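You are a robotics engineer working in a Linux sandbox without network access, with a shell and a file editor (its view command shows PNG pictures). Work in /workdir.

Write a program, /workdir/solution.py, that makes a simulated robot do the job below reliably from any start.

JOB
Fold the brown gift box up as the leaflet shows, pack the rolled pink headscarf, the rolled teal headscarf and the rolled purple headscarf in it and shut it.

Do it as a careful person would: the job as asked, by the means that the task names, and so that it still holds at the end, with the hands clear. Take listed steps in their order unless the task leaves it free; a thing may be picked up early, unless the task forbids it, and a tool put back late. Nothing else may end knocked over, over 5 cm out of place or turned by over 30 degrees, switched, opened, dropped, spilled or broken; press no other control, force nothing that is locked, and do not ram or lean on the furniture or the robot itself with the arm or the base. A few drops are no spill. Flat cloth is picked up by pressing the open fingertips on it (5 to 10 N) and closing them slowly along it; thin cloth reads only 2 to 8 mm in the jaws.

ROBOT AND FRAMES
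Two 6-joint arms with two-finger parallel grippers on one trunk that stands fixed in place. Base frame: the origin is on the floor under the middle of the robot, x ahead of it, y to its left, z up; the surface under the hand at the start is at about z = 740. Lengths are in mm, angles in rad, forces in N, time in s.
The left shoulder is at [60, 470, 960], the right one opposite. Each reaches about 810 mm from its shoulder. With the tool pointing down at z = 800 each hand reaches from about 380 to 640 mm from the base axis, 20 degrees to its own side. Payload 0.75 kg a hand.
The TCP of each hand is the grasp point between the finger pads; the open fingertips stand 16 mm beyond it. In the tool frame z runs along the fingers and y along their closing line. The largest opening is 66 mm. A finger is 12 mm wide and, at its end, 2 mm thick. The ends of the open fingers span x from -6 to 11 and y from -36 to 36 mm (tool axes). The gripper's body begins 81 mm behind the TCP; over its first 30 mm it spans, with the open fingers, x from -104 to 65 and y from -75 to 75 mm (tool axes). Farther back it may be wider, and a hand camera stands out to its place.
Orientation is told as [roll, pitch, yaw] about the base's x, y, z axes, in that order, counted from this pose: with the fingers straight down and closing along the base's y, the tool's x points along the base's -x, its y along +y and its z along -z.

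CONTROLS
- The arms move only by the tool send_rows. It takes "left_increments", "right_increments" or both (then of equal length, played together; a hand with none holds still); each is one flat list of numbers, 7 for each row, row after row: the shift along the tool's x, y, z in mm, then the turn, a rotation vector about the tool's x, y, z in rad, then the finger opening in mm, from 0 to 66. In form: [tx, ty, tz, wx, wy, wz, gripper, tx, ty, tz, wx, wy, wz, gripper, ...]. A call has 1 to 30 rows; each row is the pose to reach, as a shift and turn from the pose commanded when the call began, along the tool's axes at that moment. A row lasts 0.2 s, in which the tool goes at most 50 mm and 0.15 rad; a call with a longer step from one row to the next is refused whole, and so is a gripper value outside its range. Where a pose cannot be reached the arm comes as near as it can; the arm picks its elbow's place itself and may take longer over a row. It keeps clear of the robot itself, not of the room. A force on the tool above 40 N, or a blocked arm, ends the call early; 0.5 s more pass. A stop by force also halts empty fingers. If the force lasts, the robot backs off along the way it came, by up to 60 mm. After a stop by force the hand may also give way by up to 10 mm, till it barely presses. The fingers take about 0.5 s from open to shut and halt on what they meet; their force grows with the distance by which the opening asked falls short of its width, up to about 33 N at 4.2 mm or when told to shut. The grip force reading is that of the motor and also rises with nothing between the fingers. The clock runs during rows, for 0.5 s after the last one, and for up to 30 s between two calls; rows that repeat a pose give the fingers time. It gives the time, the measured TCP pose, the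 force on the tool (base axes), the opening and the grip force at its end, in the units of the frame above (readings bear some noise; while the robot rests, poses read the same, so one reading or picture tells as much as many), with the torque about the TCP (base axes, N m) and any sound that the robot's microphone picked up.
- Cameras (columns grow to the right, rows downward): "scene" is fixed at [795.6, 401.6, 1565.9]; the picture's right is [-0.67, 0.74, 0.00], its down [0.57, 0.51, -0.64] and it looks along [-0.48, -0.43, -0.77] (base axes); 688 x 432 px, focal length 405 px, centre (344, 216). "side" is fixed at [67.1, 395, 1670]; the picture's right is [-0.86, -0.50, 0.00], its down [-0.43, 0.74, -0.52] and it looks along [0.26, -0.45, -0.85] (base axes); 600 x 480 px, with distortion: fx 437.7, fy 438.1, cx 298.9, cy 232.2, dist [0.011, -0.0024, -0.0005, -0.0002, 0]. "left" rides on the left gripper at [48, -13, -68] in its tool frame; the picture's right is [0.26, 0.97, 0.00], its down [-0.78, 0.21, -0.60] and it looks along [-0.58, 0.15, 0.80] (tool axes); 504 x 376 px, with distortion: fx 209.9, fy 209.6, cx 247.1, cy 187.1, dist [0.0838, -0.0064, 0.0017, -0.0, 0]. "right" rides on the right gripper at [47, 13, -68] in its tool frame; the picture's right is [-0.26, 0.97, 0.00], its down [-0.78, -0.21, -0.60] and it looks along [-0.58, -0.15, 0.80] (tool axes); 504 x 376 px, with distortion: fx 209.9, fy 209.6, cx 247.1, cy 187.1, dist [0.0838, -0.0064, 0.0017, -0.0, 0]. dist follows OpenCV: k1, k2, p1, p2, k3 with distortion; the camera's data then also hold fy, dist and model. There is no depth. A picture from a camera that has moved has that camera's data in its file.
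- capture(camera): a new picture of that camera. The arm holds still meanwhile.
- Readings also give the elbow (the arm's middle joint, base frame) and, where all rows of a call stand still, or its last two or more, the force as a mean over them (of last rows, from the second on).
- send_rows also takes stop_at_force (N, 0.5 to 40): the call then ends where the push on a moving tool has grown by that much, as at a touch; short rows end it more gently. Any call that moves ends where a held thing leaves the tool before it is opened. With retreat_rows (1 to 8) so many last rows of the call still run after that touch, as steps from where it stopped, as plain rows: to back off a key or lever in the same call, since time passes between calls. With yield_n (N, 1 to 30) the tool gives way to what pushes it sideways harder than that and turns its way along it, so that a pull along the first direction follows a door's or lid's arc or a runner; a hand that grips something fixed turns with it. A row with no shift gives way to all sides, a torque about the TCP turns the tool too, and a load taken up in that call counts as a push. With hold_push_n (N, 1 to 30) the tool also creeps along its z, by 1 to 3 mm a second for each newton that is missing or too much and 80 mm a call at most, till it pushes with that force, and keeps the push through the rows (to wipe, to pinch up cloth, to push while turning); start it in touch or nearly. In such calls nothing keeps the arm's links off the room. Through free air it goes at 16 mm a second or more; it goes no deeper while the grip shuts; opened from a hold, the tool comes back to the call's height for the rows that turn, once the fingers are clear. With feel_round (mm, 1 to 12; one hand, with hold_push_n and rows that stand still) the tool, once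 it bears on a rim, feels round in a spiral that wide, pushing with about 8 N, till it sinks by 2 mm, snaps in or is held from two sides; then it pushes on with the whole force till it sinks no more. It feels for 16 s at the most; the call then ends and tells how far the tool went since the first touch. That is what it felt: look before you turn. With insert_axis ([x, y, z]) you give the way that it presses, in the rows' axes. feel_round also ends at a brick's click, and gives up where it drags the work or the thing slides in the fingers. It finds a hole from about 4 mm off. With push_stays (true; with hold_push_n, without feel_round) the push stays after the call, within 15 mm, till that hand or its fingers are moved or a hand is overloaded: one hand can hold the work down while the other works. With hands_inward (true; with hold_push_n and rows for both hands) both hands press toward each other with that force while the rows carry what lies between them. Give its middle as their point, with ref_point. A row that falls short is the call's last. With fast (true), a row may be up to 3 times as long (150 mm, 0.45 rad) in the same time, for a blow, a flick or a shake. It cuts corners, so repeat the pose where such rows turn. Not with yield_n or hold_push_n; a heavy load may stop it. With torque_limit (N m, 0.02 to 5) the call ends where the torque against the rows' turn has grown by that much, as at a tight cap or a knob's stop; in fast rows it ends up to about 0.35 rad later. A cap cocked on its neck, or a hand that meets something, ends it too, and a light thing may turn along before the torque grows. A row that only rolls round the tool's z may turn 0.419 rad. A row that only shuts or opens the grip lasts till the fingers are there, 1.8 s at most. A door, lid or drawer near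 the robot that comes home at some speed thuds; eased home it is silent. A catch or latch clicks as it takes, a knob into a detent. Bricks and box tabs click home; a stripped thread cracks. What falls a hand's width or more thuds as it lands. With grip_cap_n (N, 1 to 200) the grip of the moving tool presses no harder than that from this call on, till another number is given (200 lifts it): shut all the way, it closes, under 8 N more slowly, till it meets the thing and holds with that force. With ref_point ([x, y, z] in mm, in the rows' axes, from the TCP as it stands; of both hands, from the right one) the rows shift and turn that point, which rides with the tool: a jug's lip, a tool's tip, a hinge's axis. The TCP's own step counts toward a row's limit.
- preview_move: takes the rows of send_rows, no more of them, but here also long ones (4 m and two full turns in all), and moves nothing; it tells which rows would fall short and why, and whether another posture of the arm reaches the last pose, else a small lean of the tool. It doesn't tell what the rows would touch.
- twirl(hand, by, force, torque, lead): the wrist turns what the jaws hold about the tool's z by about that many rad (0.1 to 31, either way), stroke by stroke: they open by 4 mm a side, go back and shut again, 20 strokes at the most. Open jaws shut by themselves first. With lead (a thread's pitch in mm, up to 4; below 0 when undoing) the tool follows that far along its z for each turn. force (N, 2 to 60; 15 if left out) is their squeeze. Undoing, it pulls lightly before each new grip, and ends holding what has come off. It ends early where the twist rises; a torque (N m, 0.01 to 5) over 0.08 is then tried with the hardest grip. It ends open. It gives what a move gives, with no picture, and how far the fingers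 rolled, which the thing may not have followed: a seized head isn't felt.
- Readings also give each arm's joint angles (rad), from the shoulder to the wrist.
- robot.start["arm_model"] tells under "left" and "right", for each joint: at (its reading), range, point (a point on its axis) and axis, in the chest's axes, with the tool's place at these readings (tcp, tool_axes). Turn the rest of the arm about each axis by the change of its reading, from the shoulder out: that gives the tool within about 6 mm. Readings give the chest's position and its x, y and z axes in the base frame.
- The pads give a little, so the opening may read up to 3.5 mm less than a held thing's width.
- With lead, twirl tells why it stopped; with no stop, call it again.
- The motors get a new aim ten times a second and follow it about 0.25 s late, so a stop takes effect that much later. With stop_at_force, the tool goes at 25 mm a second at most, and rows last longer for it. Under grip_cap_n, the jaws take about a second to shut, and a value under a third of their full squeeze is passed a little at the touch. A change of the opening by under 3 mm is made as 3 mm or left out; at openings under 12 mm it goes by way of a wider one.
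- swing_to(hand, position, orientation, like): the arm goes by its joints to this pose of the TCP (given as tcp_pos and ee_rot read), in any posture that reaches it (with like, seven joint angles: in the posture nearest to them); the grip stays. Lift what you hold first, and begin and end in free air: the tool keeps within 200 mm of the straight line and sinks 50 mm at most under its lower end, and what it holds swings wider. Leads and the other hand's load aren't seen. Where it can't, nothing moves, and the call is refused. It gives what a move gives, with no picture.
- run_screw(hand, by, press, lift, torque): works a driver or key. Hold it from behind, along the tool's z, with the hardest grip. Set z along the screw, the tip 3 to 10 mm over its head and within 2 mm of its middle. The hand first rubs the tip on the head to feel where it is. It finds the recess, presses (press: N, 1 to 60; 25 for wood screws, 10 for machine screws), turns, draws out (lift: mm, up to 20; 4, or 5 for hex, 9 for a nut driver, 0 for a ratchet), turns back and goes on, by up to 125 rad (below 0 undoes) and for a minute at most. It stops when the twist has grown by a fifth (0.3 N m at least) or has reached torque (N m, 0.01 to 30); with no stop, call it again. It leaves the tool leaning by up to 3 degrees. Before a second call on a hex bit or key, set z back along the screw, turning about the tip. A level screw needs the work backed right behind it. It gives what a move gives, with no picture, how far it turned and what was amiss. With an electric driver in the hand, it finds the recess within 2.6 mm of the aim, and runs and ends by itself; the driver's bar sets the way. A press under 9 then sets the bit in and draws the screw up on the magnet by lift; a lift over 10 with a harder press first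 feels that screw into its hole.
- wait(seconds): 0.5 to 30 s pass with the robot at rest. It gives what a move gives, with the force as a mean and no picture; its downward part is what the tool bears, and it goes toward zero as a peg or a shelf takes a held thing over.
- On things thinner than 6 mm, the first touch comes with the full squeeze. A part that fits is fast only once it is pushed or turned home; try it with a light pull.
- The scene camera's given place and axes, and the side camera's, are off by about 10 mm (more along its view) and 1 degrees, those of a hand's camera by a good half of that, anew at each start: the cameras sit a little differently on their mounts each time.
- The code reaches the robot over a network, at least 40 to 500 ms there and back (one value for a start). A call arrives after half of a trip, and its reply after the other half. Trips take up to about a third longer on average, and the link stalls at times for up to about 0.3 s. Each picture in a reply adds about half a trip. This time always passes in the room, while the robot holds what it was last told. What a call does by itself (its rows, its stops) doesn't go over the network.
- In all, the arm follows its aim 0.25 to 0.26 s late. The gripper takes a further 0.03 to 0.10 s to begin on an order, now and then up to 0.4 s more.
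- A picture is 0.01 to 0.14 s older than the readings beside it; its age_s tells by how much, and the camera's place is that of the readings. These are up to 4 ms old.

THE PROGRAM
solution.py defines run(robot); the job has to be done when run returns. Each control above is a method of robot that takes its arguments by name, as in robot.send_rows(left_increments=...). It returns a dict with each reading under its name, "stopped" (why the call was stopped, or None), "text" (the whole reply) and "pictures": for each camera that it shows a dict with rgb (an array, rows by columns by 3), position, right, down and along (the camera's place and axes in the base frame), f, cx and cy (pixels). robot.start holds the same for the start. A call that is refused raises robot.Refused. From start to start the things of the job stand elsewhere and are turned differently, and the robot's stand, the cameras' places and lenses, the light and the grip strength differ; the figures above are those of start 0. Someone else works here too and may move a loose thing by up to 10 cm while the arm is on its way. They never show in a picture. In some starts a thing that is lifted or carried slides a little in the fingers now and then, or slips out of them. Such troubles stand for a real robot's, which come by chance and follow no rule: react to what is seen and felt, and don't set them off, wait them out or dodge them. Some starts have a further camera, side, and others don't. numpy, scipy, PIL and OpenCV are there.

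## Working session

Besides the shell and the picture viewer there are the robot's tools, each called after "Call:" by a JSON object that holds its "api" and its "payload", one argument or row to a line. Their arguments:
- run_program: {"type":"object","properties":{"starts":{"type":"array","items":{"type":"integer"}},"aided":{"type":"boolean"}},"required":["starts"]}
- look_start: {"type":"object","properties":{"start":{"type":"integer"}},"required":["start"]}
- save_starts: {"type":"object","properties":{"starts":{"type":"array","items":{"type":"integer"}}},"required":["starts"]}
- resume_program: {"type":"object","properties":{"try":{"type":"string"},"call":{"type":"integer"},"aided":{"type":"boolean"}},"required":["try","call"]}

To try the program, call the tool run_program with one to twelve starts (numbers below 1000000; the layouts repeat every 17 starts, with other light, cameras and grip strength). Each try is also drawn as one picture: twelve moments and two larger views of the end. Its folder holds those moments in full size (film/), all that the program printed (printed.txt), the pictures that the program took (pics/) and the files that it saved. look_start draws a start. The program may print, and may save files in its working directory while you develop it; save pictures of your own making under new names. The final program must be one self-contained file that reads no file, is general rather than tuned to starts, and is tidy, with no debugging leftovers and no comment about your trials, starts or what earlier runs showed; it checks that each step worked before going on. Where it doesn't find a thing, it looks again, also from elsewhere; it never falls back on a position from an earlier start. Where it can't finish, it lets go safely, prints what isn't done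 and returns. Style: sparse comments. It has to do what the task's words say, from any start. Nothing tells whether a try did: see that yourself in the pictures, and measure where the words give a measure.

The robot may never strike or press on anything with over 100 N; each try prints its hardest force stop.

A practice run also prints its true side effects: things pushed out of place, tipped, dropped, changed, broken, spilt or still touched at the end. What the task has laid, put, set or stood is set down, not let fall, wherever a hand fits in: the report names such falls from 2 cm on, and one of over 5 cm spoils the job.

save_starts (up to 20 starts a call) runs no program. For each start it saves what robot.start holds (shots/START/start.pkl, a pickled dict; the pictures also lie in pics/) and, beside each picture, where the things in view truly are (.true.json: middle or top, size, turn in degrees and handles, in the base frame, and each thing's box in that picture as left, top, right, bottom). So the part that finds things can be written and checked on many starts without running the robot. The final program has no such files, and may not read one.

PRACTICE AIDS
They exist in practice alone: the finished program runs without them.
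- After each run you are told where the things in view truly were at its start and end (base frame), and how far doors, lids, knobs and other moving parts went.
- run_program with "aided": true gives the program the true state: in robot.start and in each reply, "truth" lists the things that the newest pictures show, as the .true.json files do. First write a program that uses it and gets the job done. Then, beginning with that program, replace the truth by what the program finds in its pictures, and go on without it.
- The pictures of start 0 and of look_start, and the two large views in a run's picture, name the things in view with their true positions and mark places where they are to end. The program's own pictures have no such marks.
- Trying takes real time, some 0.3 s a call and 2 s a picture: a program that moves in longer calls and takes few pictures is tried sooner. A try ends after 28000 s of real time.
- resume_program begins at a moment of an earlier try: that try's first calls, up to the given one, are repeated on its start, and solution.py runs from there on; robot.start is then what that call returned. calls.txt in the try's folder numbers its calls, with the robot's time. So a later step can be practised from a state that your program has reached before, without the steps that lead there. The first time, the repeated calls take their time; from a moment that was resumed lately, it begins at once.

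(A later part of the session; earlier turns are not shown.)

```bash
cd /workdir; cat src/47_find.py src/48_fit.py src/55_look.py
```

```text
# ---------------------------------------------------------------- finding things on the table

HUES = {"pink": rad(-42), "teal": rad(153), "purple": rad(-120)}


class Scarf:
    """A roll that lies with its length along its own y."""
    WIDTH, LENGTH, HEIGHT = 42.0, 100.0, 25.0
    SKIN = np.array([(21 * np.cos(a), y, 12.5 * (1 + np.sin(a))) for a in np.linspace(0, np.pi, 5) for y in np.linspace(-50, 50, 9)])

    def __init__(self, x, y, yaw):
        self.x, self.y, self.yaw = x, y, yaw

    @property
    def middle(self):
        return vec(self.x, self.y, TABLE + self.HEIGHT / 2)

    def at(self, points):
        return points @ rot_z(self.yaw).T + (self.x, self.y, TABLE)

    def points(self):
        return self.at(self.SKIN)


def stencil(shapes, yaw, size):
    """Weighted outlines, turned by yaw and drawn on the plan's cells."""
    image = np.zeros((2 * size + 1,) * 2, np.float32)
    for weight, outline in shapes:
        cells = np.array(outline) @ rot_z(yaw)[:2, :2].T / CELL + size
        cv2.fillPoly(image, [np.round(16 * (cells[:, ::-1])).astype(np.int32)], float(weight), shift=4)
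    return image


def best_match(plan, stencils, near=None, pull=0.0):
    """Where on the plan which stencil fits best: x, y, yaw and the share of a perfect score."""
    best = 0, 0, 0, -np.inf
    cost = 0 if near is None else pull * np.linalg.norm(PLAN[..., :2] - near, axis=2)
    for yaw, image in stencils.items():
        score = cv2.filter2D(plan.astype(np.float32), -1, image, borderType=cv2.BORDER_CONSTANT) / np.abs(image).sum() - cost
        i, j = np.unravel_index(score.argmax(), score.shape)
        if score[i, j] > best[3]:
            best = *PLAN[i, j, :2], yaw, score[i, j]
    return best


def blank_stencil(yaw):
    card = stencil([(1, panel[3]) for panel in PANELS.values()], yaw, 85)
    halo = cv2.dilate(card, cv2.getStructuringElement(cv2.MORPH_ELLIPSE, (19, 19)))
    return 2 * card - halo


def find_blank(views, yaws=rad(np.arange(-90, 90, 3)), **prior):
    plan = sum(v.seen(2 * v.card() - 1, PLAN) for v in views)
    *place, score = best_match(np.clip(plan, -1, 1), {yaw: blank_stencil(yaw) for yaw in yaws}, **prior)
    return Box(*place) if score > 0.15 else None


def line_up(view, box):
    """Shifts a picture's camera over the table until the blank in it lies on the given one."""
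    seen = find_blank([view], box.yaw + rad(np.arange(-12, 13, 2)), near=(box.x, box.y), pull=3e-4)
    if seen:
        swing = rot_z(box.yaw - seen.yaw)
        view.p, view.R = box.at(0, 0, 0) + swing @ (view.p - seen.at(0, 0, 0)), swing @ view.R


def block(x, y0, y1):
    return [(-x, y0), (x, y0), (x, y1), (-x, y1)]


def find_scarf(views, name):
    """A roll is two coloured ends with a pale band between them."""
    shapes = [(-0.5, block(33, -62, 62)), (0, block(22, -51, 51)), (1, block(19, 15, 48)), (1, block(19, -48, -15)), (-1, block(19, -7, 7))]
    stencils = {yaw: stencil(shapes, yaw, 18) for yaw in rad(np.arange(0, 180, 6))}
    found = []
    for view in views:
        colour = view.colour(HUES[name])
        x, y, yaw, score = best_match(view.seen(colour, PLAN + 14 * UP), stencils)
        scarf = Scarf(x, y, yaw)
        if score > 0.13 and view.clear(view.project(scarf.points())).mean() > 0.9:
            found.append((np.linalg.norm(view.p - scarf.middle) + 500 * (view.hand is None) - 500 * score, view, colour, scarf))
    return trim_scarf(*min(found, key=lambda f: f[0])[1:]) if found else None


def trim_scarf(view, colour, scarf):
    """Takes place and turn from the outline of all the colour near a first guess."""
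    grid = np.stack(np.meshgrid(np.arange(-32, 33.0), np.arange(-62, 63.0), [14]), -1).reshape(-1, 3)
    points = scarf.at(grid)
    points = points[view.seen(colour, points) > 0.6, :2].astype(np.float32)
    m = cv2.moments(cv2.convexHull(points))
    yaw = 0.5 * np.arctan2(2 * m["mu11"], m["mu20"] - m["mu02"]) - np.pi / 2
    return Scarf(m["m10"] / m["m00"], m["m01"] / m["m00"], wrap(yaw, np.pi))


def leaflet_score(views, places, margin):
    """How much paler than its surroundings a leaflet's sheet is at each place (x, y, yaw)."""
    half, up = Leaflet.WIDTH / 2, vec(np.sin(Leaflet.LEAN), 0, np.cos(Leaflet.LEAN))
    pairs = [(up * margin + (0, y, 0), vec(-margin, y, 0)) for y in np.linspace(margin - half, half - margin, 14)]
    pairs += [(up * s + (0, side * (half - margin), 0), up * s + (0, side * (half + margin), 0))
              for side in (-1, 1) for s in np.linspace(20, 200, 6)]
    x, y, z = np.array(pairs).transpose(2, 0, 1)[:, None]
    X, Y, yaw = places.T[..., None, None]
    c, s = np.cos(yaw), np.sin(yaw)
    points = np.stack([X + c * x - s * y, Y + s * x + c * y, TABLE + z + 0 * X], -1)
    score = 0
    for view in views:
        uv = view.project(points)
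        level = sample(cv2.morphologyEx(view.red, cv2.MORPH_CLOSE, np.ones((3, 3), np.uint8)), uv)
        pale = sample(np.abs(view.tint), uv[..., 0, :], 0) < 0.2
        rise = np.clip(level[..., 0] - level[..., 1], -0.05, 0.25) - 0.04
        facing = ((view.p[0] - X) * c + (view.p[1] - Y) * s)[:, 0] < (view.p[2] - TABLE) * up[0] / up[2] - 100
        score = score + (np.where(pale, rise, -0.09) * view.clear(uv).all(-1) * facing).sum(1)
    return score


def find_leaflet(views):
    around = lambda *axes: np.stack(np.meshgrid(*axes), -1).reshape(-1, 3)
    places = around(np.arange(400, 860, 18), np.arange(-400, 401, 25), rad(np.arange(-60, 61, 6)))
    for margin in (20, 12, 6, 4):
        score = leaflet_score(views, places, margin)
        best, steps = places[np.argsort(-score)[:8]], np.linspace(-1, 1, 7) * margin
        places = (best[:, None] + around(0.8 * steps, steps, steps / 250)).reshape(-1, 3)
        if margin == 12 and score.max() < 2:
            return None
    return Leaflet(*best[0])


def find_table(views, things):
    """The plan's cells that the pictures show as plain table, or that lie under the things' points."""
    votes = 0
    for view in views:
        level, plain = view.seen(view.red, PLAN), view.seen(np.abs(view.tint), PLAN) < 0.07
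        usual = np.median(level[plain & (level > 0)])
        votes = votes + (level > 0) * np.where(plain & (level < usual + 0.13) & (level > usual - 0.45), 1, -1)
    gap = cKDTree(things[:, :2]).query(PLAN[..., :2])[0]
    return binary_closing(votes > 0, iterations=2) | (gap < 40) & (PLAN[..., 0] > things[:, 0].min() - 10)


# ---------------------------------------------------------------- the half-folded box in pictures

def edge_points(outline, step=6):
    """Points all round a panel, and the way its edge runs at each."""
    corners = np.array([(x, y, CARD / 2) for x, y in outline])
    sides = [(a, b, int(np.linalg.norm(b - a) / step) + 1) for a, b in zip(corners, np.roll(corners, -1, 0))]
    return np.array([(a + (b - a) * (i + 0.5) / n, unit(b - a)) for a, b, n in sides for i in range(n)])


def fences(outline):
    """A panel as seven half-planes."""
    corners = np.array(outline)
    normals = unit(np.roll(corners, -1, 0) - corners)[:, ::-1] * (1, -1)
    normals *= np.sign(((corners - corners.mean(0)) * normals).sum(1))[:, None]
    return np.resize(np.c_[normals, (normals * corners).sum(1)], (7, 3))


PANEL_EDGES = [edge_points(panel[3]) for panel in PANELS.values()]
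EDGE_POINTS, EDGE_WAYS = np.vstack(PANEL_EDGES).transpose(1, 0, 2)
EDGE_OWNERS = np.repeat(np.arange(len(PANELS)), [len(e) for e in PANEL_EDGES])
FENCES = np.array([fences(panel[3]) for panel in PANELS.values()])


def stacked(box):
    return [np.array(part) for part in zip(*box.frames().values())]


def placed(F, t, owners, points):
    return np.einsum("nij,nj->ni", F[owners], points) + t[owners]


def first_hit(F, t, eye, points):
    """How far from the eye the ray through each point first meets card."""
    start, rays = np.einsum("pji,pj->pi", F, eye - t)[:, None], unit(points - eye) @ F
    depth = (CARD / 2 - start[..., 2]) / (rays[..., 2] + 1e-9)
    where = start[..., :2] + depth[..., None] * rays[..., :2]
    inside = (where @ FENCES[..., :2].transpose(0, 2, 1) < FENCES[:, None, :, 2] + 0.5).all(2)
    return np.where(inside & (depth > 0), depth, np.inf).min(0)


class Sight:
    """One picture of the box, to compare guesses of its place and folds with."""

    def __init__(self, view):
        self.view, self.shade = view, np.log(view.light + 10)
        card = view.card()
        self.card = np.clip(view.tint.real / CARD_TINT.real, 0, 1)
        known = (view.hidden == 0) & ((card > 0) | (np.abs(view.tint) < 0.15))
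        self.votes = cv2.resize(((2 * card - 1) * known).astype(np.float32), None, fx=0.25, fy=0.25, interpolation=cv2.INTER_AREA)

    def cover(self, points):
        """How much more card than table a guess covers, given its edge points."""
        uv = np.clip(np.round(self.view.project(points) - 1.5), -9000, 9000).astype(np.int32)
        mask = np.zeros(self.votes.shape, np.uint8)
        for outline in np.split(uv, np.cumsum([len(e) for e in PANEL_EDGES[:-1]])):
            cv2.fillPoly(mask, [outline], 1, shift=2)
        return float((self.votes * mask).sum())

    def edges(self, F, t, chosen, reach):
        """The edges in sight: panel, place on it, normal in the picture, and where and how plainly each is seen."""
        view, owners = self.view, EDGE_OWNERS[chosen]
        P, way = placed(F, t, owners, EDGE_POINTS[chosen]), placed(F, 0 * t, owners, EDGE_WAYS[chosen])
        across, own = unit(np.cross(P - view.p, way)), np.linalg.norm(P - view.p, axis=1)
        here, a, b = first_hit(F, t, view.p, np.vstack([P, P + 2.5 * across, P - 2.5 * across])).reshape(3, -1)
        across[a < b] *= -1
        P = P + across * CARD / 2 * np.abs((across * F[owners, :, 2]).sum(1, keepdims=True))
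        uv = view.project(P)
        run = view.project(P + way) - uv
        n = unit(run)[:, ::-1] * (1, -1)
        n *= np.sign(((view.project(P + across) - uv) * n).sum(1))[:, None]
        ok = (here > own - 4) & (np.maximum(a, b) > own + 8) & view.clear(uv + 2 * n) & view.clear(uv - 2 * n)
        owners, P, uv, n, free = owners[ok], P[ok], uv[ok], n[ok], np.isinf(np.maximum(a, b))[ok]
        steps = np.arange(-reach - 0.5, reach + 0.6, 0.5)
        line = uv[:, None] + steps[:, None] * n[:, None]
        drop = lambda image, by: sample(image, line - by * n[:, None]) - sample(image, line + by * n[:, None])
        strength = np.where(free[:, None], drop(self.card, 1.5) / 0.6, np.abs(drop(self.shade, 1)) / 0.2)
        off, height = peak(strength * view.clear(line), steps)
        local = np.einsum("nji,nj->ni", F[owners], P - t[owners])
        weight = np.clip(np.linalg.norm(run[ok], axis=1), 0, 1) * np.where(free, 1, 0.6)
        return owners, local, n, uv + off[:, None] * n, np.clip(height, 0, 1), weight

    def score(self, box, names=()):
        F, t = stacked(box)
        score = self.cover(placed(F, t, EDGE_OWNERS, EDGE_POINTS))
        if names:
            *_, height, weight = self.edges(F, t, np.isin(EDGE_OWNERS, [list(PANELS).index(n) for n in names]), 1)
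            score += 4 * weight @ (height - 0.4)
        return score


def find_place(sights, box, span):
    """The place within span of a guess in which the box covers most card."""
    F, t = stacked(Box(0, 0, 0, box.angles))
    points, place = placed(F, t, EDGE_OWNERS, EDGE_POINTS), vec(box.x, box.y, box.yaw)
    score = lambda p: sum(s.cover(points @ rot_z(p[2]).T + (p[0], p[1], 0)) for s in sights)
    steps = np.array(list(product((0, -1, 1), repeat=3))) / (1, 1, 160)
    while span > 1:
        best = max(place + span * steps, key=score)
        span, place = span / (2 if (best == place).all() else 1), best
    return Box(*place, box.angles)


def find_fold(sights, box, name, expected):
    """Tries one crease at all its angles."""
    names = family(name)
    length = np.abs((np.vstack([PANEL_POINTS[n] for n in names])[:, :2] - PANELS[name][1]) @ PANELS[name][2]).max()

    def score(angle):
        guess = box.copy(**{name: angle})
        sunk = TABLE - 4 - guess.points(names)[:, 2].min()
        return sum(s.score(guess, names) for s in sights) - 0.15 * abs(angle - expected) - 20 * max(sunk, 0)

    least = -60 if "ear" in name else -12 if name == "lid" else 0
    step = np.degrees(3 / min(length, 70))
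    return box.copy(**{name: max([box.angles[name], *np.arange(least, 93 if name in ("back", "front") else 112, step)], key=score)})


def trim_box(sights, box, reaches=(5, 3, 2)):
    """Fits place and folds to the edges; each camera may be turned a little."""
    names = list(PANELS)[1:]
    spread = np.r_[8, 8, 0.08, [0.3 if abs(box.angles[n]) < 2 else 4 for n in names], [0.003] * 3 * len(sights)]
    moved = lambda x: Box(box.x + x[0], box.y + x[1], box.yaw + x[2], {n: box.angles[n] + a for n, a in zip(names, x[3:])})
    x = np.zeros(len(spread))
    for reach in reaches:
        seen = [s.edges(*stacked(moved(x)), slice(None), reach) for s in sights]
        weight = np.concatenate([0.3 * weight * (height > 0.45) for *_, height, weight in seen])

        def error(x):
            F, t = stacked(moved(x))
            return np.concatenate([((s.view.project(placed(F, t, owners, local), R=turn(r) @ s.view.R) - uv) * n).sum(1)
                                   for s, (owners, local, n, uv, *_), r in zip(sights, seen, x[3 + len(names):].reshape(-1, 3))])

        off = error(x)
        J, change = np.stack([(error(x + e) - off) * 100 for e in np.diag(spread / 100)], 1), np.zeros(len(x))
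        for _ in range(8):
            w = weight / (1 + ((off + J @ change) / (reach / 3)) ** 2)
            change = -np.linalg.solve((J.T * w) @ J + np.eye(len(x)), (J.T * w) @ off + x / spread)
        x = x + change * spread
    return moved(x), w.sum() / max(sum(0.3 * s[-1].sum() for s in seen), 10)


def find_box(views, guesses, names):
    """The box as the pictures show it, and the share of its edges that they bear out."""
    sights, found = [Sight(v) for v in views], []
    for guess in guesses:
        box, share = trim_box(sights, find_place(sights, guess, 8))
        for name in names:
            box = find_fold(sights, box, name, guess.angles[name])
        box, share = trim_box(sights, box)
        found.append((sum(s.score(box, PANELS) for s in sights), box, share))
    return max(found, key=lambda f: f[0])[1:]


# ---------------------------------------------------------------- looking

def look_pose(hand, point, sight, side, distance):
    """The tool pose that shows a point just above the fingers, with the camera on the given side of them."""
    R = aim(sight, side) @ rot_y(0.3)
    return point - unit(sight) * distance - R @ hand.eye, R


def slanted(way, tilt):
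    """Downward, but tilted towards a compass way."""
    return rot_z(way)[:, 0] * np.sin(tilt) - UP * np.cos(tilt)


class Looker(Mover):
    def __init__(self, robot):
        super().__init__(robot)
        self.greys, self.table = {}, None

    def on_table(self, points):
        return sample(self.table.astype(np.uint8), (points - PLAN[0, 0])[:, 1::-1] / CELL, 0).all()

    def picture(self, camera):
        hand = camera if isinstance(camera, Hand) else None
        name = hand.name if hand else camera
        return View(self.robot.capture(camera=name)["pictures"][name], hand, self.greys.get(name))

    def look(self, hand, choices, clearance=20):
        """A picture from the first of some poses that is safe to reach, or None."""
        things, other = self.things(), self.other(hand)
        for pose in choices:
            q = hand.solve(*pose)
            if q is None or ease(q) < 3:
                continue
            shape = Shape(hand, q, 66)
            if min(room_gap(shape, self.leaflet), shape.gap(things)) < clearance:
                continue
            if shape.gap_to_arm(self.shape(other)) < clearance + 15:
                if other.holding is not None:
                    continue
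                self.park(other)
            self.go(hand, pose, 66)
            self.play({hand: [(q, 66)] * 2})
            return self.picture(hand)

    def fixed_views(self):
        return [self.picture(name) for name in self.robot.start["pictures"] if name not in ("left", "right")]

    def overview(self, hand):
        """Pictures of this hand's half of the table, from high up."""
        views = []
        for x, y, z, ahead, inward in ((300, 150, 1000, 0.15, 0.15), (330, 330, 1010, 0.5, 0.1), (290, 370, 990, 0, 0)):
            R = aim((ahead, -inward * hand.side, -1), (-1, 0, 0))
            views.append(self.look(hand, [(vec(x, y * hand.side, z), R)]))
        return [v for v in views if v]

    def gauge_views(self, hand):
        """Pictures of the flat blank with the wrist in many postures."""
        views = []
        for y, yaw, tilt, height in ((60, -1.7, 0.1, 230), (0, -0.6, 0.3, 210), (40, 0.4, -0.1, 250), (-30, 1.4, 0.35, 200), (60, 2.2, 0.1, 230)):
            side = rot_z(hand.side * (yaw - 1)) @ vec(-1, 0, 0)
            sight = unit(-UP + side * (tilt - 0.3) + vec(0, -0.25 * hand.side, 0))
            point = self.box.at(0, 50 + hand.side * y, 0)
            tries = sorted(product((0, 30, 60), (0, -30, 30, -60, 60), (0, 50, 100)), key=np.linalg.norm)
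            views.append(self.look(hand, [look_pose(hand, point + (dx, dy * hand.side, 0), sight, side, (height + dz) / -sight[2])
                                          for dz, dx, dy in tries], 40))
        return [v for v in views if v]

    def survey(self):
        """Finds the things on the table, and how the arms' readings are off."""
        self.park(*sorted(self.hands, key=lambda h: -h.pose()[0][1] * h.side))
        fixed, views = self.fixed_views(), []
        for hand in self.hands:
            own = self.overview(hand)
            fit_eye(hand, own)
            self.greys[hand.name] = np.median([v.grey.real for v in own]) + 1j * np.median([v.grey.imag for v in own])
            views += own
        self.box, self.leaflet = find_blank(views + fixed), find_leaflet(views + fixed)
        if not self.box:
            raise Failed("the blank is not in sight")
        for hand in self.hands:
            views += self.gauge_views(hand)
            self.park(hand)
        for view in views:
            line_up(view, self.box)
        for _ in range(2):
            self.box, good, misfit = calibrate(self.hands, views, self.box)
        self.debug(f"calib {misfit}")
        if min(sum(v.hand is h for v in good) for h in self.hands) < 4:
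            raise Failed("the hand cameras don't agree on the blank")
        self.leaflet = find_leaflet(views)
        self.scarves = {name: find_scarf(views, name) for name in HUES}
        self.table = find_table(views, self.things()[:-1])
        self.views = views + fixed

    def box_views(self, name):
        """Pictures of a panel from both ends of the box, by the hands that are free."""
        point, views = self.box.points([name]).mean(0), []
        free = [h for h in self.hands if h.holding is None]
        for hand, turned in zip(free * 2, (0, 0 if len(free) > 1 else 1, 1)):
            choices = []
            for tilt, distance, swing in sorted(product((35, 22, 48, 10), (270, 320, 230), (0, -25, 25)), key=lambda c: abs(c[0] - 35) + abs(c[1] - 270) / 4 + abs(c[2])):
                way = self.box.yaw + hand.side * rad((-20 if turned else -90) + swing)
                choices.append(look_pose(hand, point + 20 * rot_z(way)[:, 0], slanted(way, rad(tilt)), -rot_z(way)[:, 0], distance))
            views.append(self.look(hand, choices))
        return [v for v in views if v]
```

```bash
cd /workdir; cat src/50_moves.py
```

```text
# ---------------------------------------------------------------- moving about

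BRACE = vec(0.55, 0.55, 0)


def worth(room):
    return min(room, 9 + 0.25 * room)


def card_room(gap):
    return min(12 + gap, 3 + 2 * gap)


class Move:
    def __init__(self, hand, poses, width, cost, how=None):
        self.hand, self.poses, self.width, self.cost, self.how = hand, poses, width, cost, how
        self.path, self.shapes, self.room, self.aim = [], [], 0.0, None

    def lean_on(self, force, index):
        """The posture that the arm is told while it pushes; the robot keeps that clear of the other arm's, too."""
        q = self.path[index]
        self.aim = Shape(self.hand, q + self.hand.give(q, force), self.shapes[index].width)
        return self


class Mover(Rig):
    """Moves the hands round what is on the table."""

    def __init__(self, robot):
        super().__init__(robot)
        self.box, self.leaflet, self.scarves = None, None, {}

    def things(self):
        clouds = [s.points() for s in self.scarves.values() if s] + ([self.box.points()] if self.box else [])
        return np.vstack(clouds + [np.zeros((1, 3))])

    def shape(self, hand):
        return Shape(hand, hand.goal, hand.grip)

    def joints(self, hand, poses, slack=10):
        path = []
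        for pose in poses:
            q = hand.solve(*pose, slack)
            if q is None or path and np.abs(q - path[-1]).max() > 1.2:
                return None
            path.append(q)
        return path

    def follow(self, hand, poses, grip=None, push=None, slack=10, **options):
        """While this hand pushes, a hand that holds the box down leans the other way."""
        path, other = self.joints(hand, poses, slack), self.other(hand)
        if path is None:
            raise Failed(f"the {hand.name} hand can't reach")
        paths = {hand: list(zip(path, np.broadcast_to(hand.grip if grip is None else grip, len(path))))}
        pushes = {} if push is None else {hand: np.array(push)}
        if pushes and other.holding is not None:
            paths[other], pushes[other] = [(other.goal, other.grip)], other.holding - pushes[hand] * BRACE
        self.play(paths, pushes, **options)

    def slide(self, hand, pose, grip=None, step=25, **options):
        self.follow(hand, between(hand.pose(hand.goal), pose, step), grip, **options)

    def route(self, hand, q, width):
        """The clearest of some ways to a posture: straight there, or up, across and down."""
        things, other = self.things(), self.shape(self.other(hand))
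        ends = hand.pose(hand.goal), hand.pose(q)

        def gap(q):
            s = Shape(hand, q, width)
            return min(room_gap(s, self.leaflet), s.gap(things), s.gap_to_arm(other), s.fingers[:, 2].min() - TABLE)

        def way_up(pose, q, height, back):
            top = pose[0] - back * pose[1][:, 2] * (1, 1, 0) + UP * max(height - pose[0][2], 0), pose[1]
            path = [q]
            for step in between(pose, top, 25):
                if (nxt := hand.solve(*step)) is None or np.abs(nxt - path[-1]).max() > 0.5:
                    break
                path.append(nxt)
            return path

        best = None
        first, last = gap(hand.goal), gap(q)
        for height, back, home in [(0, 0, False)] + [(TABLE + h, b, home) for home in (False, True)
                                                     for h in (70, 120, 190, 270) for b in (0, h)]:
            up, down = way_up(ends[0], hand.goal, height, back), way_up(ends[1], q, height, back)
            stops = [up[-1]] + [self.home(hand)] * home + [down[-1]]
            path = up[1:] + [x for a, b in zip(stops, stops[1:]) for x in joint_line(a, b)] + down[-2::-1]
            places = np.array([hand.pose(x)[0] for x in path])
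            need = np.minimum(20, np.minimum(first + 0.1 * np.linalg.norm(places - ends[0][0], axis=1),
                                             last + 0.1 * np.linalg.norm(places - ends[1][0], axis=1)) - 2)
            gaps = np.array([gap(x) for x in path])
            if best is None or (gaps - need).min() > best[0]:
                best = (gaps - need).min(), path, places, gaps
            if best[0] >= 0:
                break
        # The arm cuts corners by about half a step, so steps are short where room is scarce.
        spare, path, places, gaps = best
        steps = np.linalg.norm(np.diff(np.vstack([ends[0][0], places]), axis=0), axis=1)
        parts = np.ceil(steps / np.maximum(10, 1.2 * np.minimum(gaps, np.r_[first, gaps[:-1]])) + 1e-6).astype(int)
        return spare, [x for a, b, n in zip([hand.goal] + path, path, parts) for x in np.linspace(a, b, n + 1)[1:]]

    def go(self, hand, pose, grip=None):
        q, grip = hand.solve(*pose, 10), hand.grip if grip is None else grip
        if q is None:
            raise Failed(f"the {hand.name} hand can't reach")
        spare, path = self.route(hand, q, max(grip, hand.grip))
        other = self.other(hand)
        if spare < 0 and other.holding is None and np.abs(other.goal - self.home(other)).max() > 0.1:
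            self.play({other: [(x, other.grip) for x in self.route(other, self.home(other), other.grip)[1]]})
            spare, path = self.route(hand, q, max(grip, hand.grip))
        if spare < -15:
            raise Failed(f"no free way for the {hand.name} hand")
        self.play({hand: [(x, grip) for x in path]})

    @staticmethod
    def home_pose(hand):
        return vec(290, 370 * hand.side, 990), aim(-UP, (-1, 0, 0))

    def home(self, hand):
        return hand.solve(*self.home_pose(hand))

    def park(self, *hands):
        for hand in hands:
            self.go(hand, self.home_pose(hand))

    def rate(self, options, avoid, card=card_room):
        """The moves that the arms can make, best first; each gets its room and its cost."""
        rated = []
        for move in options:
            path = move.path = self.joints(move.hand, move.poses, 0)
            if path is None:
                continue
            move.room = min([ease(q) + 8 for q in path] + [22])
            for q, width in zip(path, np.broadcast_to(move.width, len(path))):
                move.shapes.append(shape := Shape(move.hand, q, width))
                move.room = min(move.room, room_gap(shape, self.leaflet), card(shape.gap(avoid)))
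                if move.room <= -3:
                    break
            else:
                rated.append(move)
        return sorted(rated, key=lambda m: m.cost - worth(m.room))

    @staticmethod
    def pair(works, holds):
        """The best move of one hand together with a hold by the other."""
        best = -99, None, None
        hope = lambda pair: worth(min(m.room for m in pair)) - sum(m.cost for m in pair)
        pairs = sorted((p for p in product(works, holds) if p[0].hand is not p[1].hand), key=hope, reverse=True)
        for work, hold in pairs[:6000]:
            room, cost = min(work.room, hold.room), work.cost + hold.cost
            if worth(room) - cost <= best[0]:
                break
            if work.aim and hold.aim:
                room = min(room, work.aim.gap_to_arm(hold.aim))
            for shape in work.shapes[::-1]:
                if room > -3 and worth(room) - cost > best[0]:
                    room = min(room, shape.gap_to_arm(hold.shapes[-1]) - 3)
            if room > -3 and worth(room) - cost > best[0]:
                best = worth(room) - cost, work, hold
        if not best[1]:
            raise Failed("no room for both hands")
        return best

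    def holds(self, spots, avoid, hands=None, later=(), width=36, height=CARD, leans=(20, 33, 43)):
        """Ways to press both tips on flat card, now and as the box lies later."""
        options, box = [], self.box
        for hand, (cost, spot), lean, way, flip in product(hands or self.hands, spots, leans, (-60, -30, 0, 30), (1, -1)):
            back = rot_z(hand.side * rad(90 - way))[:, 0]
            R = aim(-UP * np.cos(rad(lean)) - back * np.sin(rad(lean)), back * flip)
            poses = [touch_pose(b.at(*spot, height), rot_z(b.yaw - box.yaw) @ R) for b in (box, *later)]
            options.append(Move(hand, [raised(poses[0], 25)] + poses, width, cost + lean / 12 + abs(way) / 40, (spot, R)))
        return self.rate(options, avoid)

    def make_room(self, move):
        other = self.other(move.hand)
        if other.holding is None and min(s.gap_to_arm(self.shape(other)) for s in move.shapes) < 30:
            self.park(other)

    def hold(self, move, force):
        hand = move.hand
        self.make_room(move)
        self.go(hand, move.poses[0], move.width)
        self.slide(hand, raised(move.poses[1], 1), step=8)
        hand.holding = self.press(hand, -UP * force)
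        hand.anchor = hand.tip()
        return hand.holding

    def leaflet_gap(self, points):
        return self.leaflet.gap(points).min() if self.leaflet else 99.0

    def track(self, target):
        """Places of the box on its way to a target, kept back from the leaflet."""
        start, end = (vec(b.x, b.y, b.yaw) for b in (self.box, target))
        count = int(np.abs((end - start) * (1, 1, 250)).max() / 6) + 3
        places = start + np.clip(np.arange(-15, count + 16) / count, 0, 1)[:, None] * (end - start)
        need = min(6, *(self.leaflet_gap(b.points()) for b in (self.box, target))) - 0.5
        for place in places:
            while self.leaflet_gap(Box(*place, target.angles).points()) < need:
                place[0] -= 3
        order = np.arange(len(places))
        places[:, 0] = (places[:, 0] + 9 * np.abs(order - order[:, None])).min(1)
        keep = np.r_[True, np.abs(np.diff(places, axis=0)).max(1) > 1e-6]
        return [Box(*place, target.angles) for place in places[keep]]

    def drag(self, track, avoid):
        """Slides the box over the table under both hands."""
        box, later = self.box, track[len(track) // 3::len(track) // 3 + 1] + track[-1:]
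        right = self.holds([(abs(x) / 20, (x, y)) for x in (-35, 0, 35) for y in (-15, 15)], avoid, [self.right], later)
        left = self.holds([(abs(x) / 20, (x, y)) for x in (-35, 0, 35) for y in (160, 195)], avoid, [self.left], later)
        _, *moves = self.pair(right, left)
        paths = {}
        for m in moves:
            spot, R = m.how
            path = self.joints(m.hand, [touch_pose(b.at(*spot, CARD), rot_z(b.yaw - box.yaw) @ R) for b in track])
            if path is None:
                raise Failed("the box can't be dragged there")
            paths[m.hand] = [(q, m.width) for q in path]
        down = {m.hand: self.hold(m, 16) for m in moves}
        for hand in paths:
            hand.holding = None
        pull = dict.fromkeys(paths, 5.0)
        for i in range(0, len(track) + 24, 6):
            parts = {h: path[i:i + 6] or path[-1:] * 2 for h, path in paths.items()}
            ahead = {h: (h.pose(part[-1][0])[0] - h.pose()[0]) * (1, 1, 0) for h, part in parts.items()}
            ways = {h: a / max(np.linalg.norm(a), 5) for h, a in ahead.items()}
            self.play(parts, {h: down[h] + pull[h] * ways[h] for h in paths})
            lags = {h: h.pose(h.goal)[0] - h.pose()[0] for h in paths}
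            for h, lag in lags.items():
                pull[h] += np.clip(0.2 * lag @ ways[h], -2, 2)
                down[h] = down[h] + 0.3 * (h.force[2] - 16) * UP
            if i + 6 >= len(track) and max(np.linalg.norm(lag[:2]) for lag in lags.values()) < 4:
                break
        self.debug(f"dragged to {vec(track[-1].x, track[-1].y, track[-1].yaw * 57.3)} lag {np.array(list(lags.values()))[:, :2].ravel()}")
        self.box = track[-1]
        for m in moves:
            self.unload(m.hand)
        for m in moves:
            self.lift(m.hand)

    def drive(self, hand, poses, grip=None, chunk=1, limit=30):
        """Follows poses on the box against a spring: what the arm trails by is added to its aim as it goes."""
        other, grips = self.other(hand), np.broadcast_to(hand.grip if grip is None else grip, len(poses))
        for end in [*range(chunk, len(poses), chunk), len(poses)]:
            part = slice((end - 1) // chunk * chunk, end)
            for _ in range(3 if chunk == 1 or end == len(poses) else 1):
                path = self.joints(hand, [(p + other.drift(), R) for p, R in poses[part]])
                if path is None:
                    return False
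                paths, push = {hand: list(zip(path, grips[part]))}, {}
                if other.holding is not None:
                    paths[other], push[other] = [(other.goal, other.grip)], other.holding + hand.force * BRACE
                self.play(paths, push)
                if np.linalg.norm(hand.force) > limit:
                    return False
                miss, part = self.miss(hand), slice(end - 1, end)
                hand.load = hand.load + 0.7 * (hand.goal - hand.q) * np.clip(miss - 1.5, 0, 12) / (miss + 1e-6)
                if miss < 4:
                    break
        return True

    def unload(self, hand):
        hand.goal, hand.load, hand.holding = hand.q.copy(), np.zeros(6), None

    def press(self, hand, force):
        """Leans the tips on what they touch; returns the push that the joints are told."""
        push = force * 0.8
        for _ in range(3):
            self.play({hand: [(hand.goal, hand.grip)] * 2}, {hand: push})
            lack = force + hand.force
            if np.linalg.norm(lack) < 0.2 * np.linalg.norm(force) + 1:
                break
            push = push + 0.7 * lack
        return push

    def lift(self, hand, by=25, grip=None):
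        self.unload(hand)
        self.play({hand: [(hand.goal, hand.grip)]}, {hand: np.zeros(3)})
        p, R = hand.pose()
        self.follow(hand, between((p, R), (p + by * UP, R), 10), grip, slack=40)

    def withdraw(self):
        """Lets go of everything and takes both hands up, whatever they touch."""
        self.realign()
        for hand in self.hands:
            hand.holding = None
        for hand in sorted(self.hands, key=lambda h: -h.pose()[0][2]):
            for way in (UP - hand.pose()[1][:, 2], UP, -hand.pose()[1][:, 2]):
                try:
                    if hand.pose()[0][2] < TABLE + 110:
                        grip = min(hand.width + 12 * (hand.squeeze > 4 and hand.width > 1.5), 66)
                        self.play({hand: [(hand.q, grip)] * 3}, {hand: np.zeros(3)}, grip_cap_n=200)
                        hand.laden = False
                        self.slide(hand, (hand.pose()[0] + 65 * unit(way), hand.pose()[1]), step=10, slack=25)
                    break
                except Failed:
                    continue
```

```bash
cd /workdir; cat src/60_fold.py
```

```text
# ---------------------------------------------------------------- folding

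SHOVE = 13.0


class Crease:
    """A crease whose inner panel lies on the table, seen in section: u outward from it, z up from the table."""

    def __init__(self, box, name):
        _, point, out, outline = PANELS[name]
        outline = PANELS[{"top": "inner", "back": "lid"}.get(name, name)][3]
        self.out, self.along = box.way(*out, 0), box.way(out[1], -out[0], 0)
        reach = (np.array(outline) - point) @ out
        self.width = reach.max()
        rim = np.array(outline)[reach > self.width - 0.1] @ (out[1], -out[0])
        self.middle = box.at(*point, 0) + self.along * (rim.max() + rim.min()) / 2
        self.half = (rim.max() - rim.min()) / 2

    def at(self, u, z, spot):
        return self.middle + self.out * u + UP * z + self.along * spot

    def on_panel(self, angle, r, off=0.0):
        """A point r from the crease and off behind the panel's outer face."""
        c, s = np.cos(rad(angle)), np.sin(rad(angle))
        return r * c + (CARD / 2 + off) * s, CARD / 2 + r * s - (CARD / 2 + off) * c

    def axes(self, roll, lean, flip):
        """Jaws across the crease; the wrist lies outward by roll and along the crease by lean."""
        back = np.cos(rad(lean)) * (np.cos(rad(roll)) * UP + np.sin(rad(roll)) * self.out) + np.sin(rad(lean)) * self.along
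        across = np.cos(rad(roll)) * self.out - np.sin(rad(roll)) * UP
        return aim(-back, cross(across * flip, -back))


def sprung(angle):
    """Where a crease comes to rest after it was bent so far."""
    return 0.56 * angle - 2


class Folder(Looker):
    def expect(self, holder, **angles):
        shift, holder.anchor = holder.drift(), holder.tip()
        self.box = Box(self.box.x + shift[0], self.box.y + shift[1], self.box.yaw, self.box.angles | angles)

    def standing(self, but=(), box=None):
        """Points on the scarves and on the card that is off the table."""
        points = (box or self.box).points([n for n in PANELS if n not in but])
        return np.vstack([points[points[:, 2] > TABLE + 9]] + [s.points() for s in self.scarves.values() if s])

    def poke(self, hand, name, top, spot, lean, flip, width):
        """The outer finger's pad slides along the table into a flat panel's edge and takes it up by friction."""
        crease = Crease(self.box, name)
        R = crease.axes(np.degrees(4.5 / width), lean, flip)
        pose = lambda u, z: touch_pose(crease.at(u, z, spot), R, flip, width)
        force = lambda u, z: crease.out * u + UP * z
        rim, angles = crease.width, np.linspace(0, top, 9)
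        self.go(hand, pose(rim + 7, 25), width)
        self.slide(hand, pose(rim + 6, 4), step=8)
        self.settle(hand, within=1.5)
        self.follow(hand, [pose(rim + u, 0.3) for u in (6, 6, 6, 3, 0, 0, 0, 0)],
                    push=[force(u, z) for u, z in ((0, -2), (0, -4), (0, -4), (-2, -4), (-4, -4), (-7, -4), (1 - SHOVE, -3), (-SHOVE, -3))])
        self.follow(hand, [pose(*crease.on_panel(a, rim, -0.5)) for a in angles],
                    push=[force(*rot_z(rad(a))[:2, :2] @ (-SHOVE, 1 + min(a, 15) * 16 / rim)) for a in angles])
        self.debug("poked", hand, crease)
        self.unload(hand)
        u, z = crease.on_panel(top, rim)
        self.follow(hand, [pose(u + 6, z + 8)] * 2 + [pose(rim + 10, z + 8)], push=np.zeros(3))

    @staticmethod
    def sweep_poses(crease, spot, lean, flip, width, roll, end, rest, top, count):
        """The outer finger comes down beside the raised edge, takes it up and goes on round the crease."""
        edge = lambda angle: vec(*crease.on_panel(angle, crease.width))
        under = np.clip(edge(rest)[1] - 4.5, 2, 10)
        face = under * vec(np.tan(rad(roll + 5)), 1)
        tips = [(edge(rest) - face + (11, 30), 0), (edge(rest) - face + (9, 0), 0)]
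        for angle in np.linspace(rest, top, count):
            t = np.clip((angle - 40) / 45, 0, 1)
            tip = (1 - t) * (edge(angle) - face - (4, 0)) + t * vec(*crease.on_panel(angle, crease.width - 10))
            tips.append((tip, np.clip((angle - 50) / 70, 0, 1)))
        widths = [width + t * (28 - width) for _, t in tips]
        return [touch_pose(crease.at(*tip, spot), crease.axes(roll + t * (end - roll), lean, flip), flip, w)
                for (tip, t), w in zip(tips, widths)], widths

    def rest(self, name):
        return self.box.angles[name] + self.box.angles.get({"top": "inner", "back": "lid"}.get(name), 0)

    def plan_sweep(self, name, top):
        crease, options = Crease(self.box, name), []
        for hand, flip, lean, spot, (width, roll), end in product(
                self.hands, (1, -1), (0, 15, -15, 28, -28, 38, -38), (0, 0.6, -0.6), ((40, 20), (66, 20), (66, 12), (66, 6)), (12, 40)):
            how = spot * min(crease.half, 50), lean, flip, width, roll, end
            poses, widths = self.sweep_poses(crease, *how, self.rest(name), top, 4)
            poses = [touch_pose(crease.at(crease.width, 0, how[0]), crease.axes(5, lean, flip), flip, width)] + poses
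            options.append(Move(hand, poses, [width] + widths, abs(lean) / 6 + 2 * abs(spot) - roll / 6, how))
        works = self.rate(options, self.standing(family(name)))
        swept = np.vstack([self.standing(box=self.box.copy(**{name: a})) for a in (90, min(top, 160))])
        if name == "top":
            spots = [(abs(x) / 15 + (y + 102) / 4, (x, y)) for x in (-20, -10, 0, 10, 20) for y in (-95, -102)]
        elif PANELS[name][0] == "base":
            spots = [(abs(y) / 25, (x, y)) for x in (-25, 25) for y in (-45, -20, 20, 45)]
        else:
            spots = [((200 - y) / 25 if name == "flap" else abs(y - 190) / 25, (x, y)) for x in (-45, 0, 45) for y in (150, 180, 220)]
        holds = self.holds(spots, swept, width=14 if name == "top" else 36)
        shove = -SHOVE * crease.out
        return self.pair([m.lean_on(shove, 0) for m in works], [m.lean_on(-shove * BRACE - 24 * UP, -1) for m in holds])

    def sweep(self, name, top):
        score, work, hold = self.plan_sweep(name, top)
        hand = work.hand
        self.hold(hold, 24)
        self.debug(f"sweep {name} {hand.name} {np.round(work.how)} {score:.0f}", hold.hand)
        if self.rest(name) < 8.5:
            self.poke(hand, name, 40, *work.how[:4])
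            self.expect(hold.hand, **{name: 18})
            self.locate(name)
            if self.rest(name) < 8.5:
                raise Failed(f"the {name} stayed flat")
        crease = Crease(self.box, name)
        poses, widths = self.sweep_poses(crease, *work.how, self.rest(name), top, int(top / 9))
        self.go(hand, poses[0], widths[0])
        self.slide(hand, poses[1], step=8)
        self.settle(hand, within=1.5)
        self.follow(hand, between(poses[1], poses[2], 5))
        self.drive(hand, poses[3:], widths[3:], chunk=3, limit=26)
        self.debug("top", hand, crease)
        self.unload(hand)
        back = poses[:1:-1]
        self.follow(hand, back[:len(back) * 2 // 3])
        self.expect(hold.hand, **{name: sprung(top)})
        self.lift(hand, 45)
        self.lift(hold.hand, 25)

    def forks(self, name, spots, avoid):
        """Holds with the jaws astride a wall and the inner tip on the base: leaning out, then leaning in."""
        crease, options = Crease(self.box, name), []
        top = crease.on_panel(self.box.angles[name], crease.width)[0] - CARD / 2
        for hand, flip, lean, (cost, spot) in product(self.hands, (1, -1), (12, -12, 22, -22, 32, -32, 42, -42), spots):
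            poses = [touch_pose(crease.at(u, z, spot - np.tan(rad(lean)) * (CARD - z) * 0.5), crease.axes(roll, lean, flip))
                     for u, z, roll in ((top, 80, 3), (top, 38, 3), (0, CARD, -4), (0, CARD, 3))]
            options.append(Move(hand, poses, [44, 44, 5, 5], cost + abs(lean) / 12))
        return self.rate(options, avoid)

    def fork(self, move, name):
        hand, crease = move.hand, Crease(self.box, name)
        self.make_room(move)
        self.go(hand, move.poses[0], 44)
        down = between(*move.poses[:2], 12) + between(move.poses[1], raised(move.poses[3], 6), 6)
        self.follow(hand, down, np.interp(np.arange(len(down)), [0, len(down) - 5, len(down) - 1], [44, 44, 16]))
        self.follow(hand, [raised(move.poses[3], 5)] * 3 + [raised(move.poses[3], 1)], 5)
        hand.holding = self.press(hand, -UP * 20)
        hand.anchor = hand.tip() - crease.out * ((hand.tip() - crease.middle) @ crease.out)
        self.expect(hand)

    def unfork(self, move):
        hand = move.hand
        self.unload(hand)
        self.follow(hand, [hand.pose(), raised(hand.pose(), 6)], push=np.zeros(3))
        self.follow(hand, [raised(hand.pose(), 2)] * 2 + between(hand.pose(), move.poses[1], 8)[1:] + move.poses[:1], 44)

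    def ear_poses(self, name, R, angles):
        side, (_, y), (_, out), outline = PANELS[name]
        touches = []
        for angle in angles:
            box = self.box.copy(**{name: angle, side: 87})
            F, t = box.frames()[name]
            touches.append(backed(touch_pose(F @ vec(np.sign(outline[0][0]) * 126, y + out * 34, 0) + t, R), box, name))
        return zip(*touches)

    def plan_ear(self, name, top):
        options, side, first = [], PANELS[name][0], self.box.angles[name] - 22
        for hand, lean, way, yaw in product(self.hands, (0, 15, 28, 42), (-45, -20, 0, 20, 45), range(0, 360, 90)):
            if lean or not way:
                back = rot_z(hand.side * rad(90 - way))[:, 0]
                R = aim(-UP * np.cos(rad(lean)) - back * np.sin(rad(lean)), rot_z(rad(yaw) + self.box.yaw)[:, 0])
                poses, depths = self.ear_poses(name, R, np.linspace(first, top, 4))
                options.append(Move(hand, [raised(poses[0], 30), *poses], 0, max(depths) / 4 + lean / 20, R))
        avoid = self.standing([side, name])
        works = self.rate(options, avoid)
        away = np.sign(Crease(self.box, side).along @ self.box.way(0, -PANELS[name][1][1], 0))
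        return self.pair(works, self.forks(side, [(0, 5 * away), (2, 20 * away), (2, -10 * away)], avoid))

    def ear(self, name, top):
        score, work, hold = self.plan_ear(name, top)
        self.fork(hold, PANELS[name][0])
        hand, (poses, _) = work.hand, self.ear_poses(name, work.how, np.linspace(self.box.angles[name] - 22, top, 17))
        self.debug(f"ear {name} {hand.name} {score:.0f}", hold.hand)
        self.go(hand, raised(poses[0], 30), 0)
        self.slide(hand, poses[0], step=10)
        self.settle(hand, within=2)
        self.follow(hand, poses[:4])
        if self.drive(hand, poses[4:10], chunk=3, limit=14):
            hold.hand.goal = hold.hand.solve(*hold.poses[2], 10)
            self.drive(hand, poses[10:], chunk=3, limit=14)
        self.debug(f"top {work.how[:, 2]} {work.cost:.1f}", hand)
        reached = np.argmin([np.linalg.norm(p - hand.pose()[0]) for p, _ in poses])
        self.unload(hand)
        self.follow(hand, poses[reached::-1][:10])
        self.expect(hold.hand, **{name: sprung(top * (reached - 2) / 14) - 4})
        self.lift(hand, 40)
        self.unfork(hold)

    def raise_poses(self, spot, lean, flip, count):
        """The outer finger slides in under the front wall and stands it up."""
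        crease, rest = Crease(self.box, "front"), self.box.angles["front"]
        start = vec(*crease.on_panel(rest, 38, 4))
        start[1] = max(start[1], 4)
        tips = [start + (50, 42), start + (12, 0), start] + [crease.on_panel(a, 37) for a in np.linspace(rest + 5, 89, count)]
        return [touch_pose(crease.at(*tip, spot), crease.axes(48, lean, flip), flip, 66) for tip in tips]

    def roll_poses(self, spot, lean, flip, angles):
        """With the outer finger on the front wall, the inner one takes the inner wall over and down."""
        crease, poses, widths = Crease(self.box, "front"), [], []
        for rolled in angles:
            F, t = self.box.copy(front=89, top=min(rolled, 90), inner=max(rolled - 90, 0)).frames()["inner"]
            point = F @ vec(0, -126.3 - 33, 0) + t - crease.middle
            tip = vec(point @ crease.out, point[2])
            u, z = crease.on_panel(89, 36) - tip
            roll = np.clip(np.degrees(np.arctan2(-z, u)), -8, 50)
            widths.append(u / np.cos(rad(roll)) + 0.06 * (roll < -7) * (50 - tip[1]))
            poses.append(touch_pose(crease.at(*tip, spot), crease.axes(roll, lean, flip), -flip, widths[-1]))
        return poses, widths

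    def pry(self, hand, spot, lean, flip):
        """The outer fingertip wedges the front wall up at the creased wall top."""
        crease = Crease(self.box, "front")
        pose = lambda u, z: touch_pose(crease.at(u, z, spot), crease.axes(45, lean, flip), flip, 66)
        force = lambda u, z: crease.out * u + UP * z
        self.go(hand, pose(98, 46), 66)
        self.slide(hand, pose(56, 5), step=10)
        self.settle(hand, within=1.5)
        self.follow(hand, [pose(u, 1.5) for u in (56, 56, 53, 50, 50, 50)], push=[force(u, -2) for u in (0, 0, -2, -5, -9, -10)])
        angles = np.linspace(0, 45, 9)
        arc = [pose(*crease.on_panel(a, 50, -1.5)) for a in angles]
        self.follow(hand, arc, push=[force(*rot_z(rad(a))[:2, :2] @ (-10, min(7, a / 2))) for a in angles])
        self.debug("pried", hand, crease)
        self.unload(hand)
        self.follow(hand, [arc[5], pose(52, 20), pose(60, 20)], push=np.zeros(3))

    def plan_roll(self):
        options = []
        for flip, lean, spot in product((1, -1), (0, 12, -12), (0, 20, -20)):
            poses, widths = self.roll_poses(spot, lean, flip, (60, 100, 140, 180))
            poses = self.raise_poses(spot, lean, flip, 2) + poses + [self.lock_pose(spot, lean, flip, -26, 5, -14, 35)]
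            options.append(Move(self.right, poses, [66] * 5 + widths + [35], abs(lean) / 6 + abs(spot) / 10, (spot, lean, flip)))
        standing = self.standing(family("front"))
        holds = self.holds([((45 - y) / 15, (0, y)) for y in (25, 45)], standing, [self.left])
        return self.pair(self.rate(options, standing), holds)

    def roll(self):
        """Stands the front wall up, and rolls the inner wall over the ears until its tabs click."""
        score, work, hold = self.plan_roll()
        hand = work.hand
        self.hold(hold, 26)
        if self.box.angles["front"] < 15:
            self.pry(hand, *work.how)
            self.expect(hold.hand, front=27)
            self.locate("front")
            if self.box.angles["front"] < 15:
                raise Failed("the front wall stayed flat")
        poses = self.raise_poses(*work.how, 9)
        self.go(hand, poses[0], 66)
        self.slide(hand, poses[1], step=8)
        self.settle(hand, within=1.5)
        self.slide(hand, poses[2], step=5)
        self.debug(f"roll {np.round(work.how)} {score:.0f}", hand)
        self.drive(hand, poses[3:])
        self.drive(hand, *self.roll_poses(*work.how, range(48, 91, 6)))
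        # Easing off lets the ears spring out from under the inner wall.
        angles = 80, 70, 60, 70, 78, 86, 92, 98, 105, 112, 120, 128, 136, 143, 150
        for _ in range(3):
            if self.drive(hand, *self.roll_poses(*work.how, angles), limit=27):
                break
            hand.load = np.zeros(6)
            self.debug("jam", hand)
        else:
            raise Failed("the inner wall jammed")
        self.debug("rolled", hand, Crease(self.box, "front"))
        self.lock(hand, *work.how)
        self.expect(hold.hand, front=90, top=82, inner=98, **{n: 90 for n in PANELS if "side" in n or "front ear" in n})
        self.lift(hand, 70)
        self.lift(hold.hand, 25)

    def lock_pose(self, spot, lean, flip, u, z, roll, width):
        crease = Crease(self.box, "front")
        return touch_pose(crease.at(u, z, spot), crease.axes(roll, lean, flip), -flip, width)

    def lock(self, hand, spot, lean, flip):
        """Squeezes the inner wall against the front wall and presses its tabs into the slots."""
        crease, drift = Crease(self.box, "front"), self.other(hand).drift()
        pose = lambda *how: self.lock_pose(spot, lean, flip, *how)
        moved = lambda *how: [(p + drift, R) for p, R in [pose(*how)] * 4]
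        self.heard = ""
        for u, z, roll, width, grip in ((-23, 17, -10, 28, 27), (-25, 11, -12, 32, 30), (-26, 5, -14, 35, 32)):
            self.drive(hand, [pose(u, z, roll, width)] * 2, grip)
        hand.load = np.zeros(6)
        self.follow(hand, moved(-22, 5, -14, 31), 0, push=np.zeros(3))
        self.debug("squeezed", hand, crease)
        for roll, down in ((-8, 0), (-8, 12), (-14, 18), (-14, 22), (-10, 0), (-17, 22)):
            if self.heard.count("click") < 2:
                self.follow(hand, moved(-8, 5, roll, 10), push=-UP * down, slack=30)
                self.debug(f"down {down} " + self.heard, hand, crease)
        self.unload(hand)
        self.follow(hand, [hand.pose()] * 3, 40, push=np.zeros(3))
```

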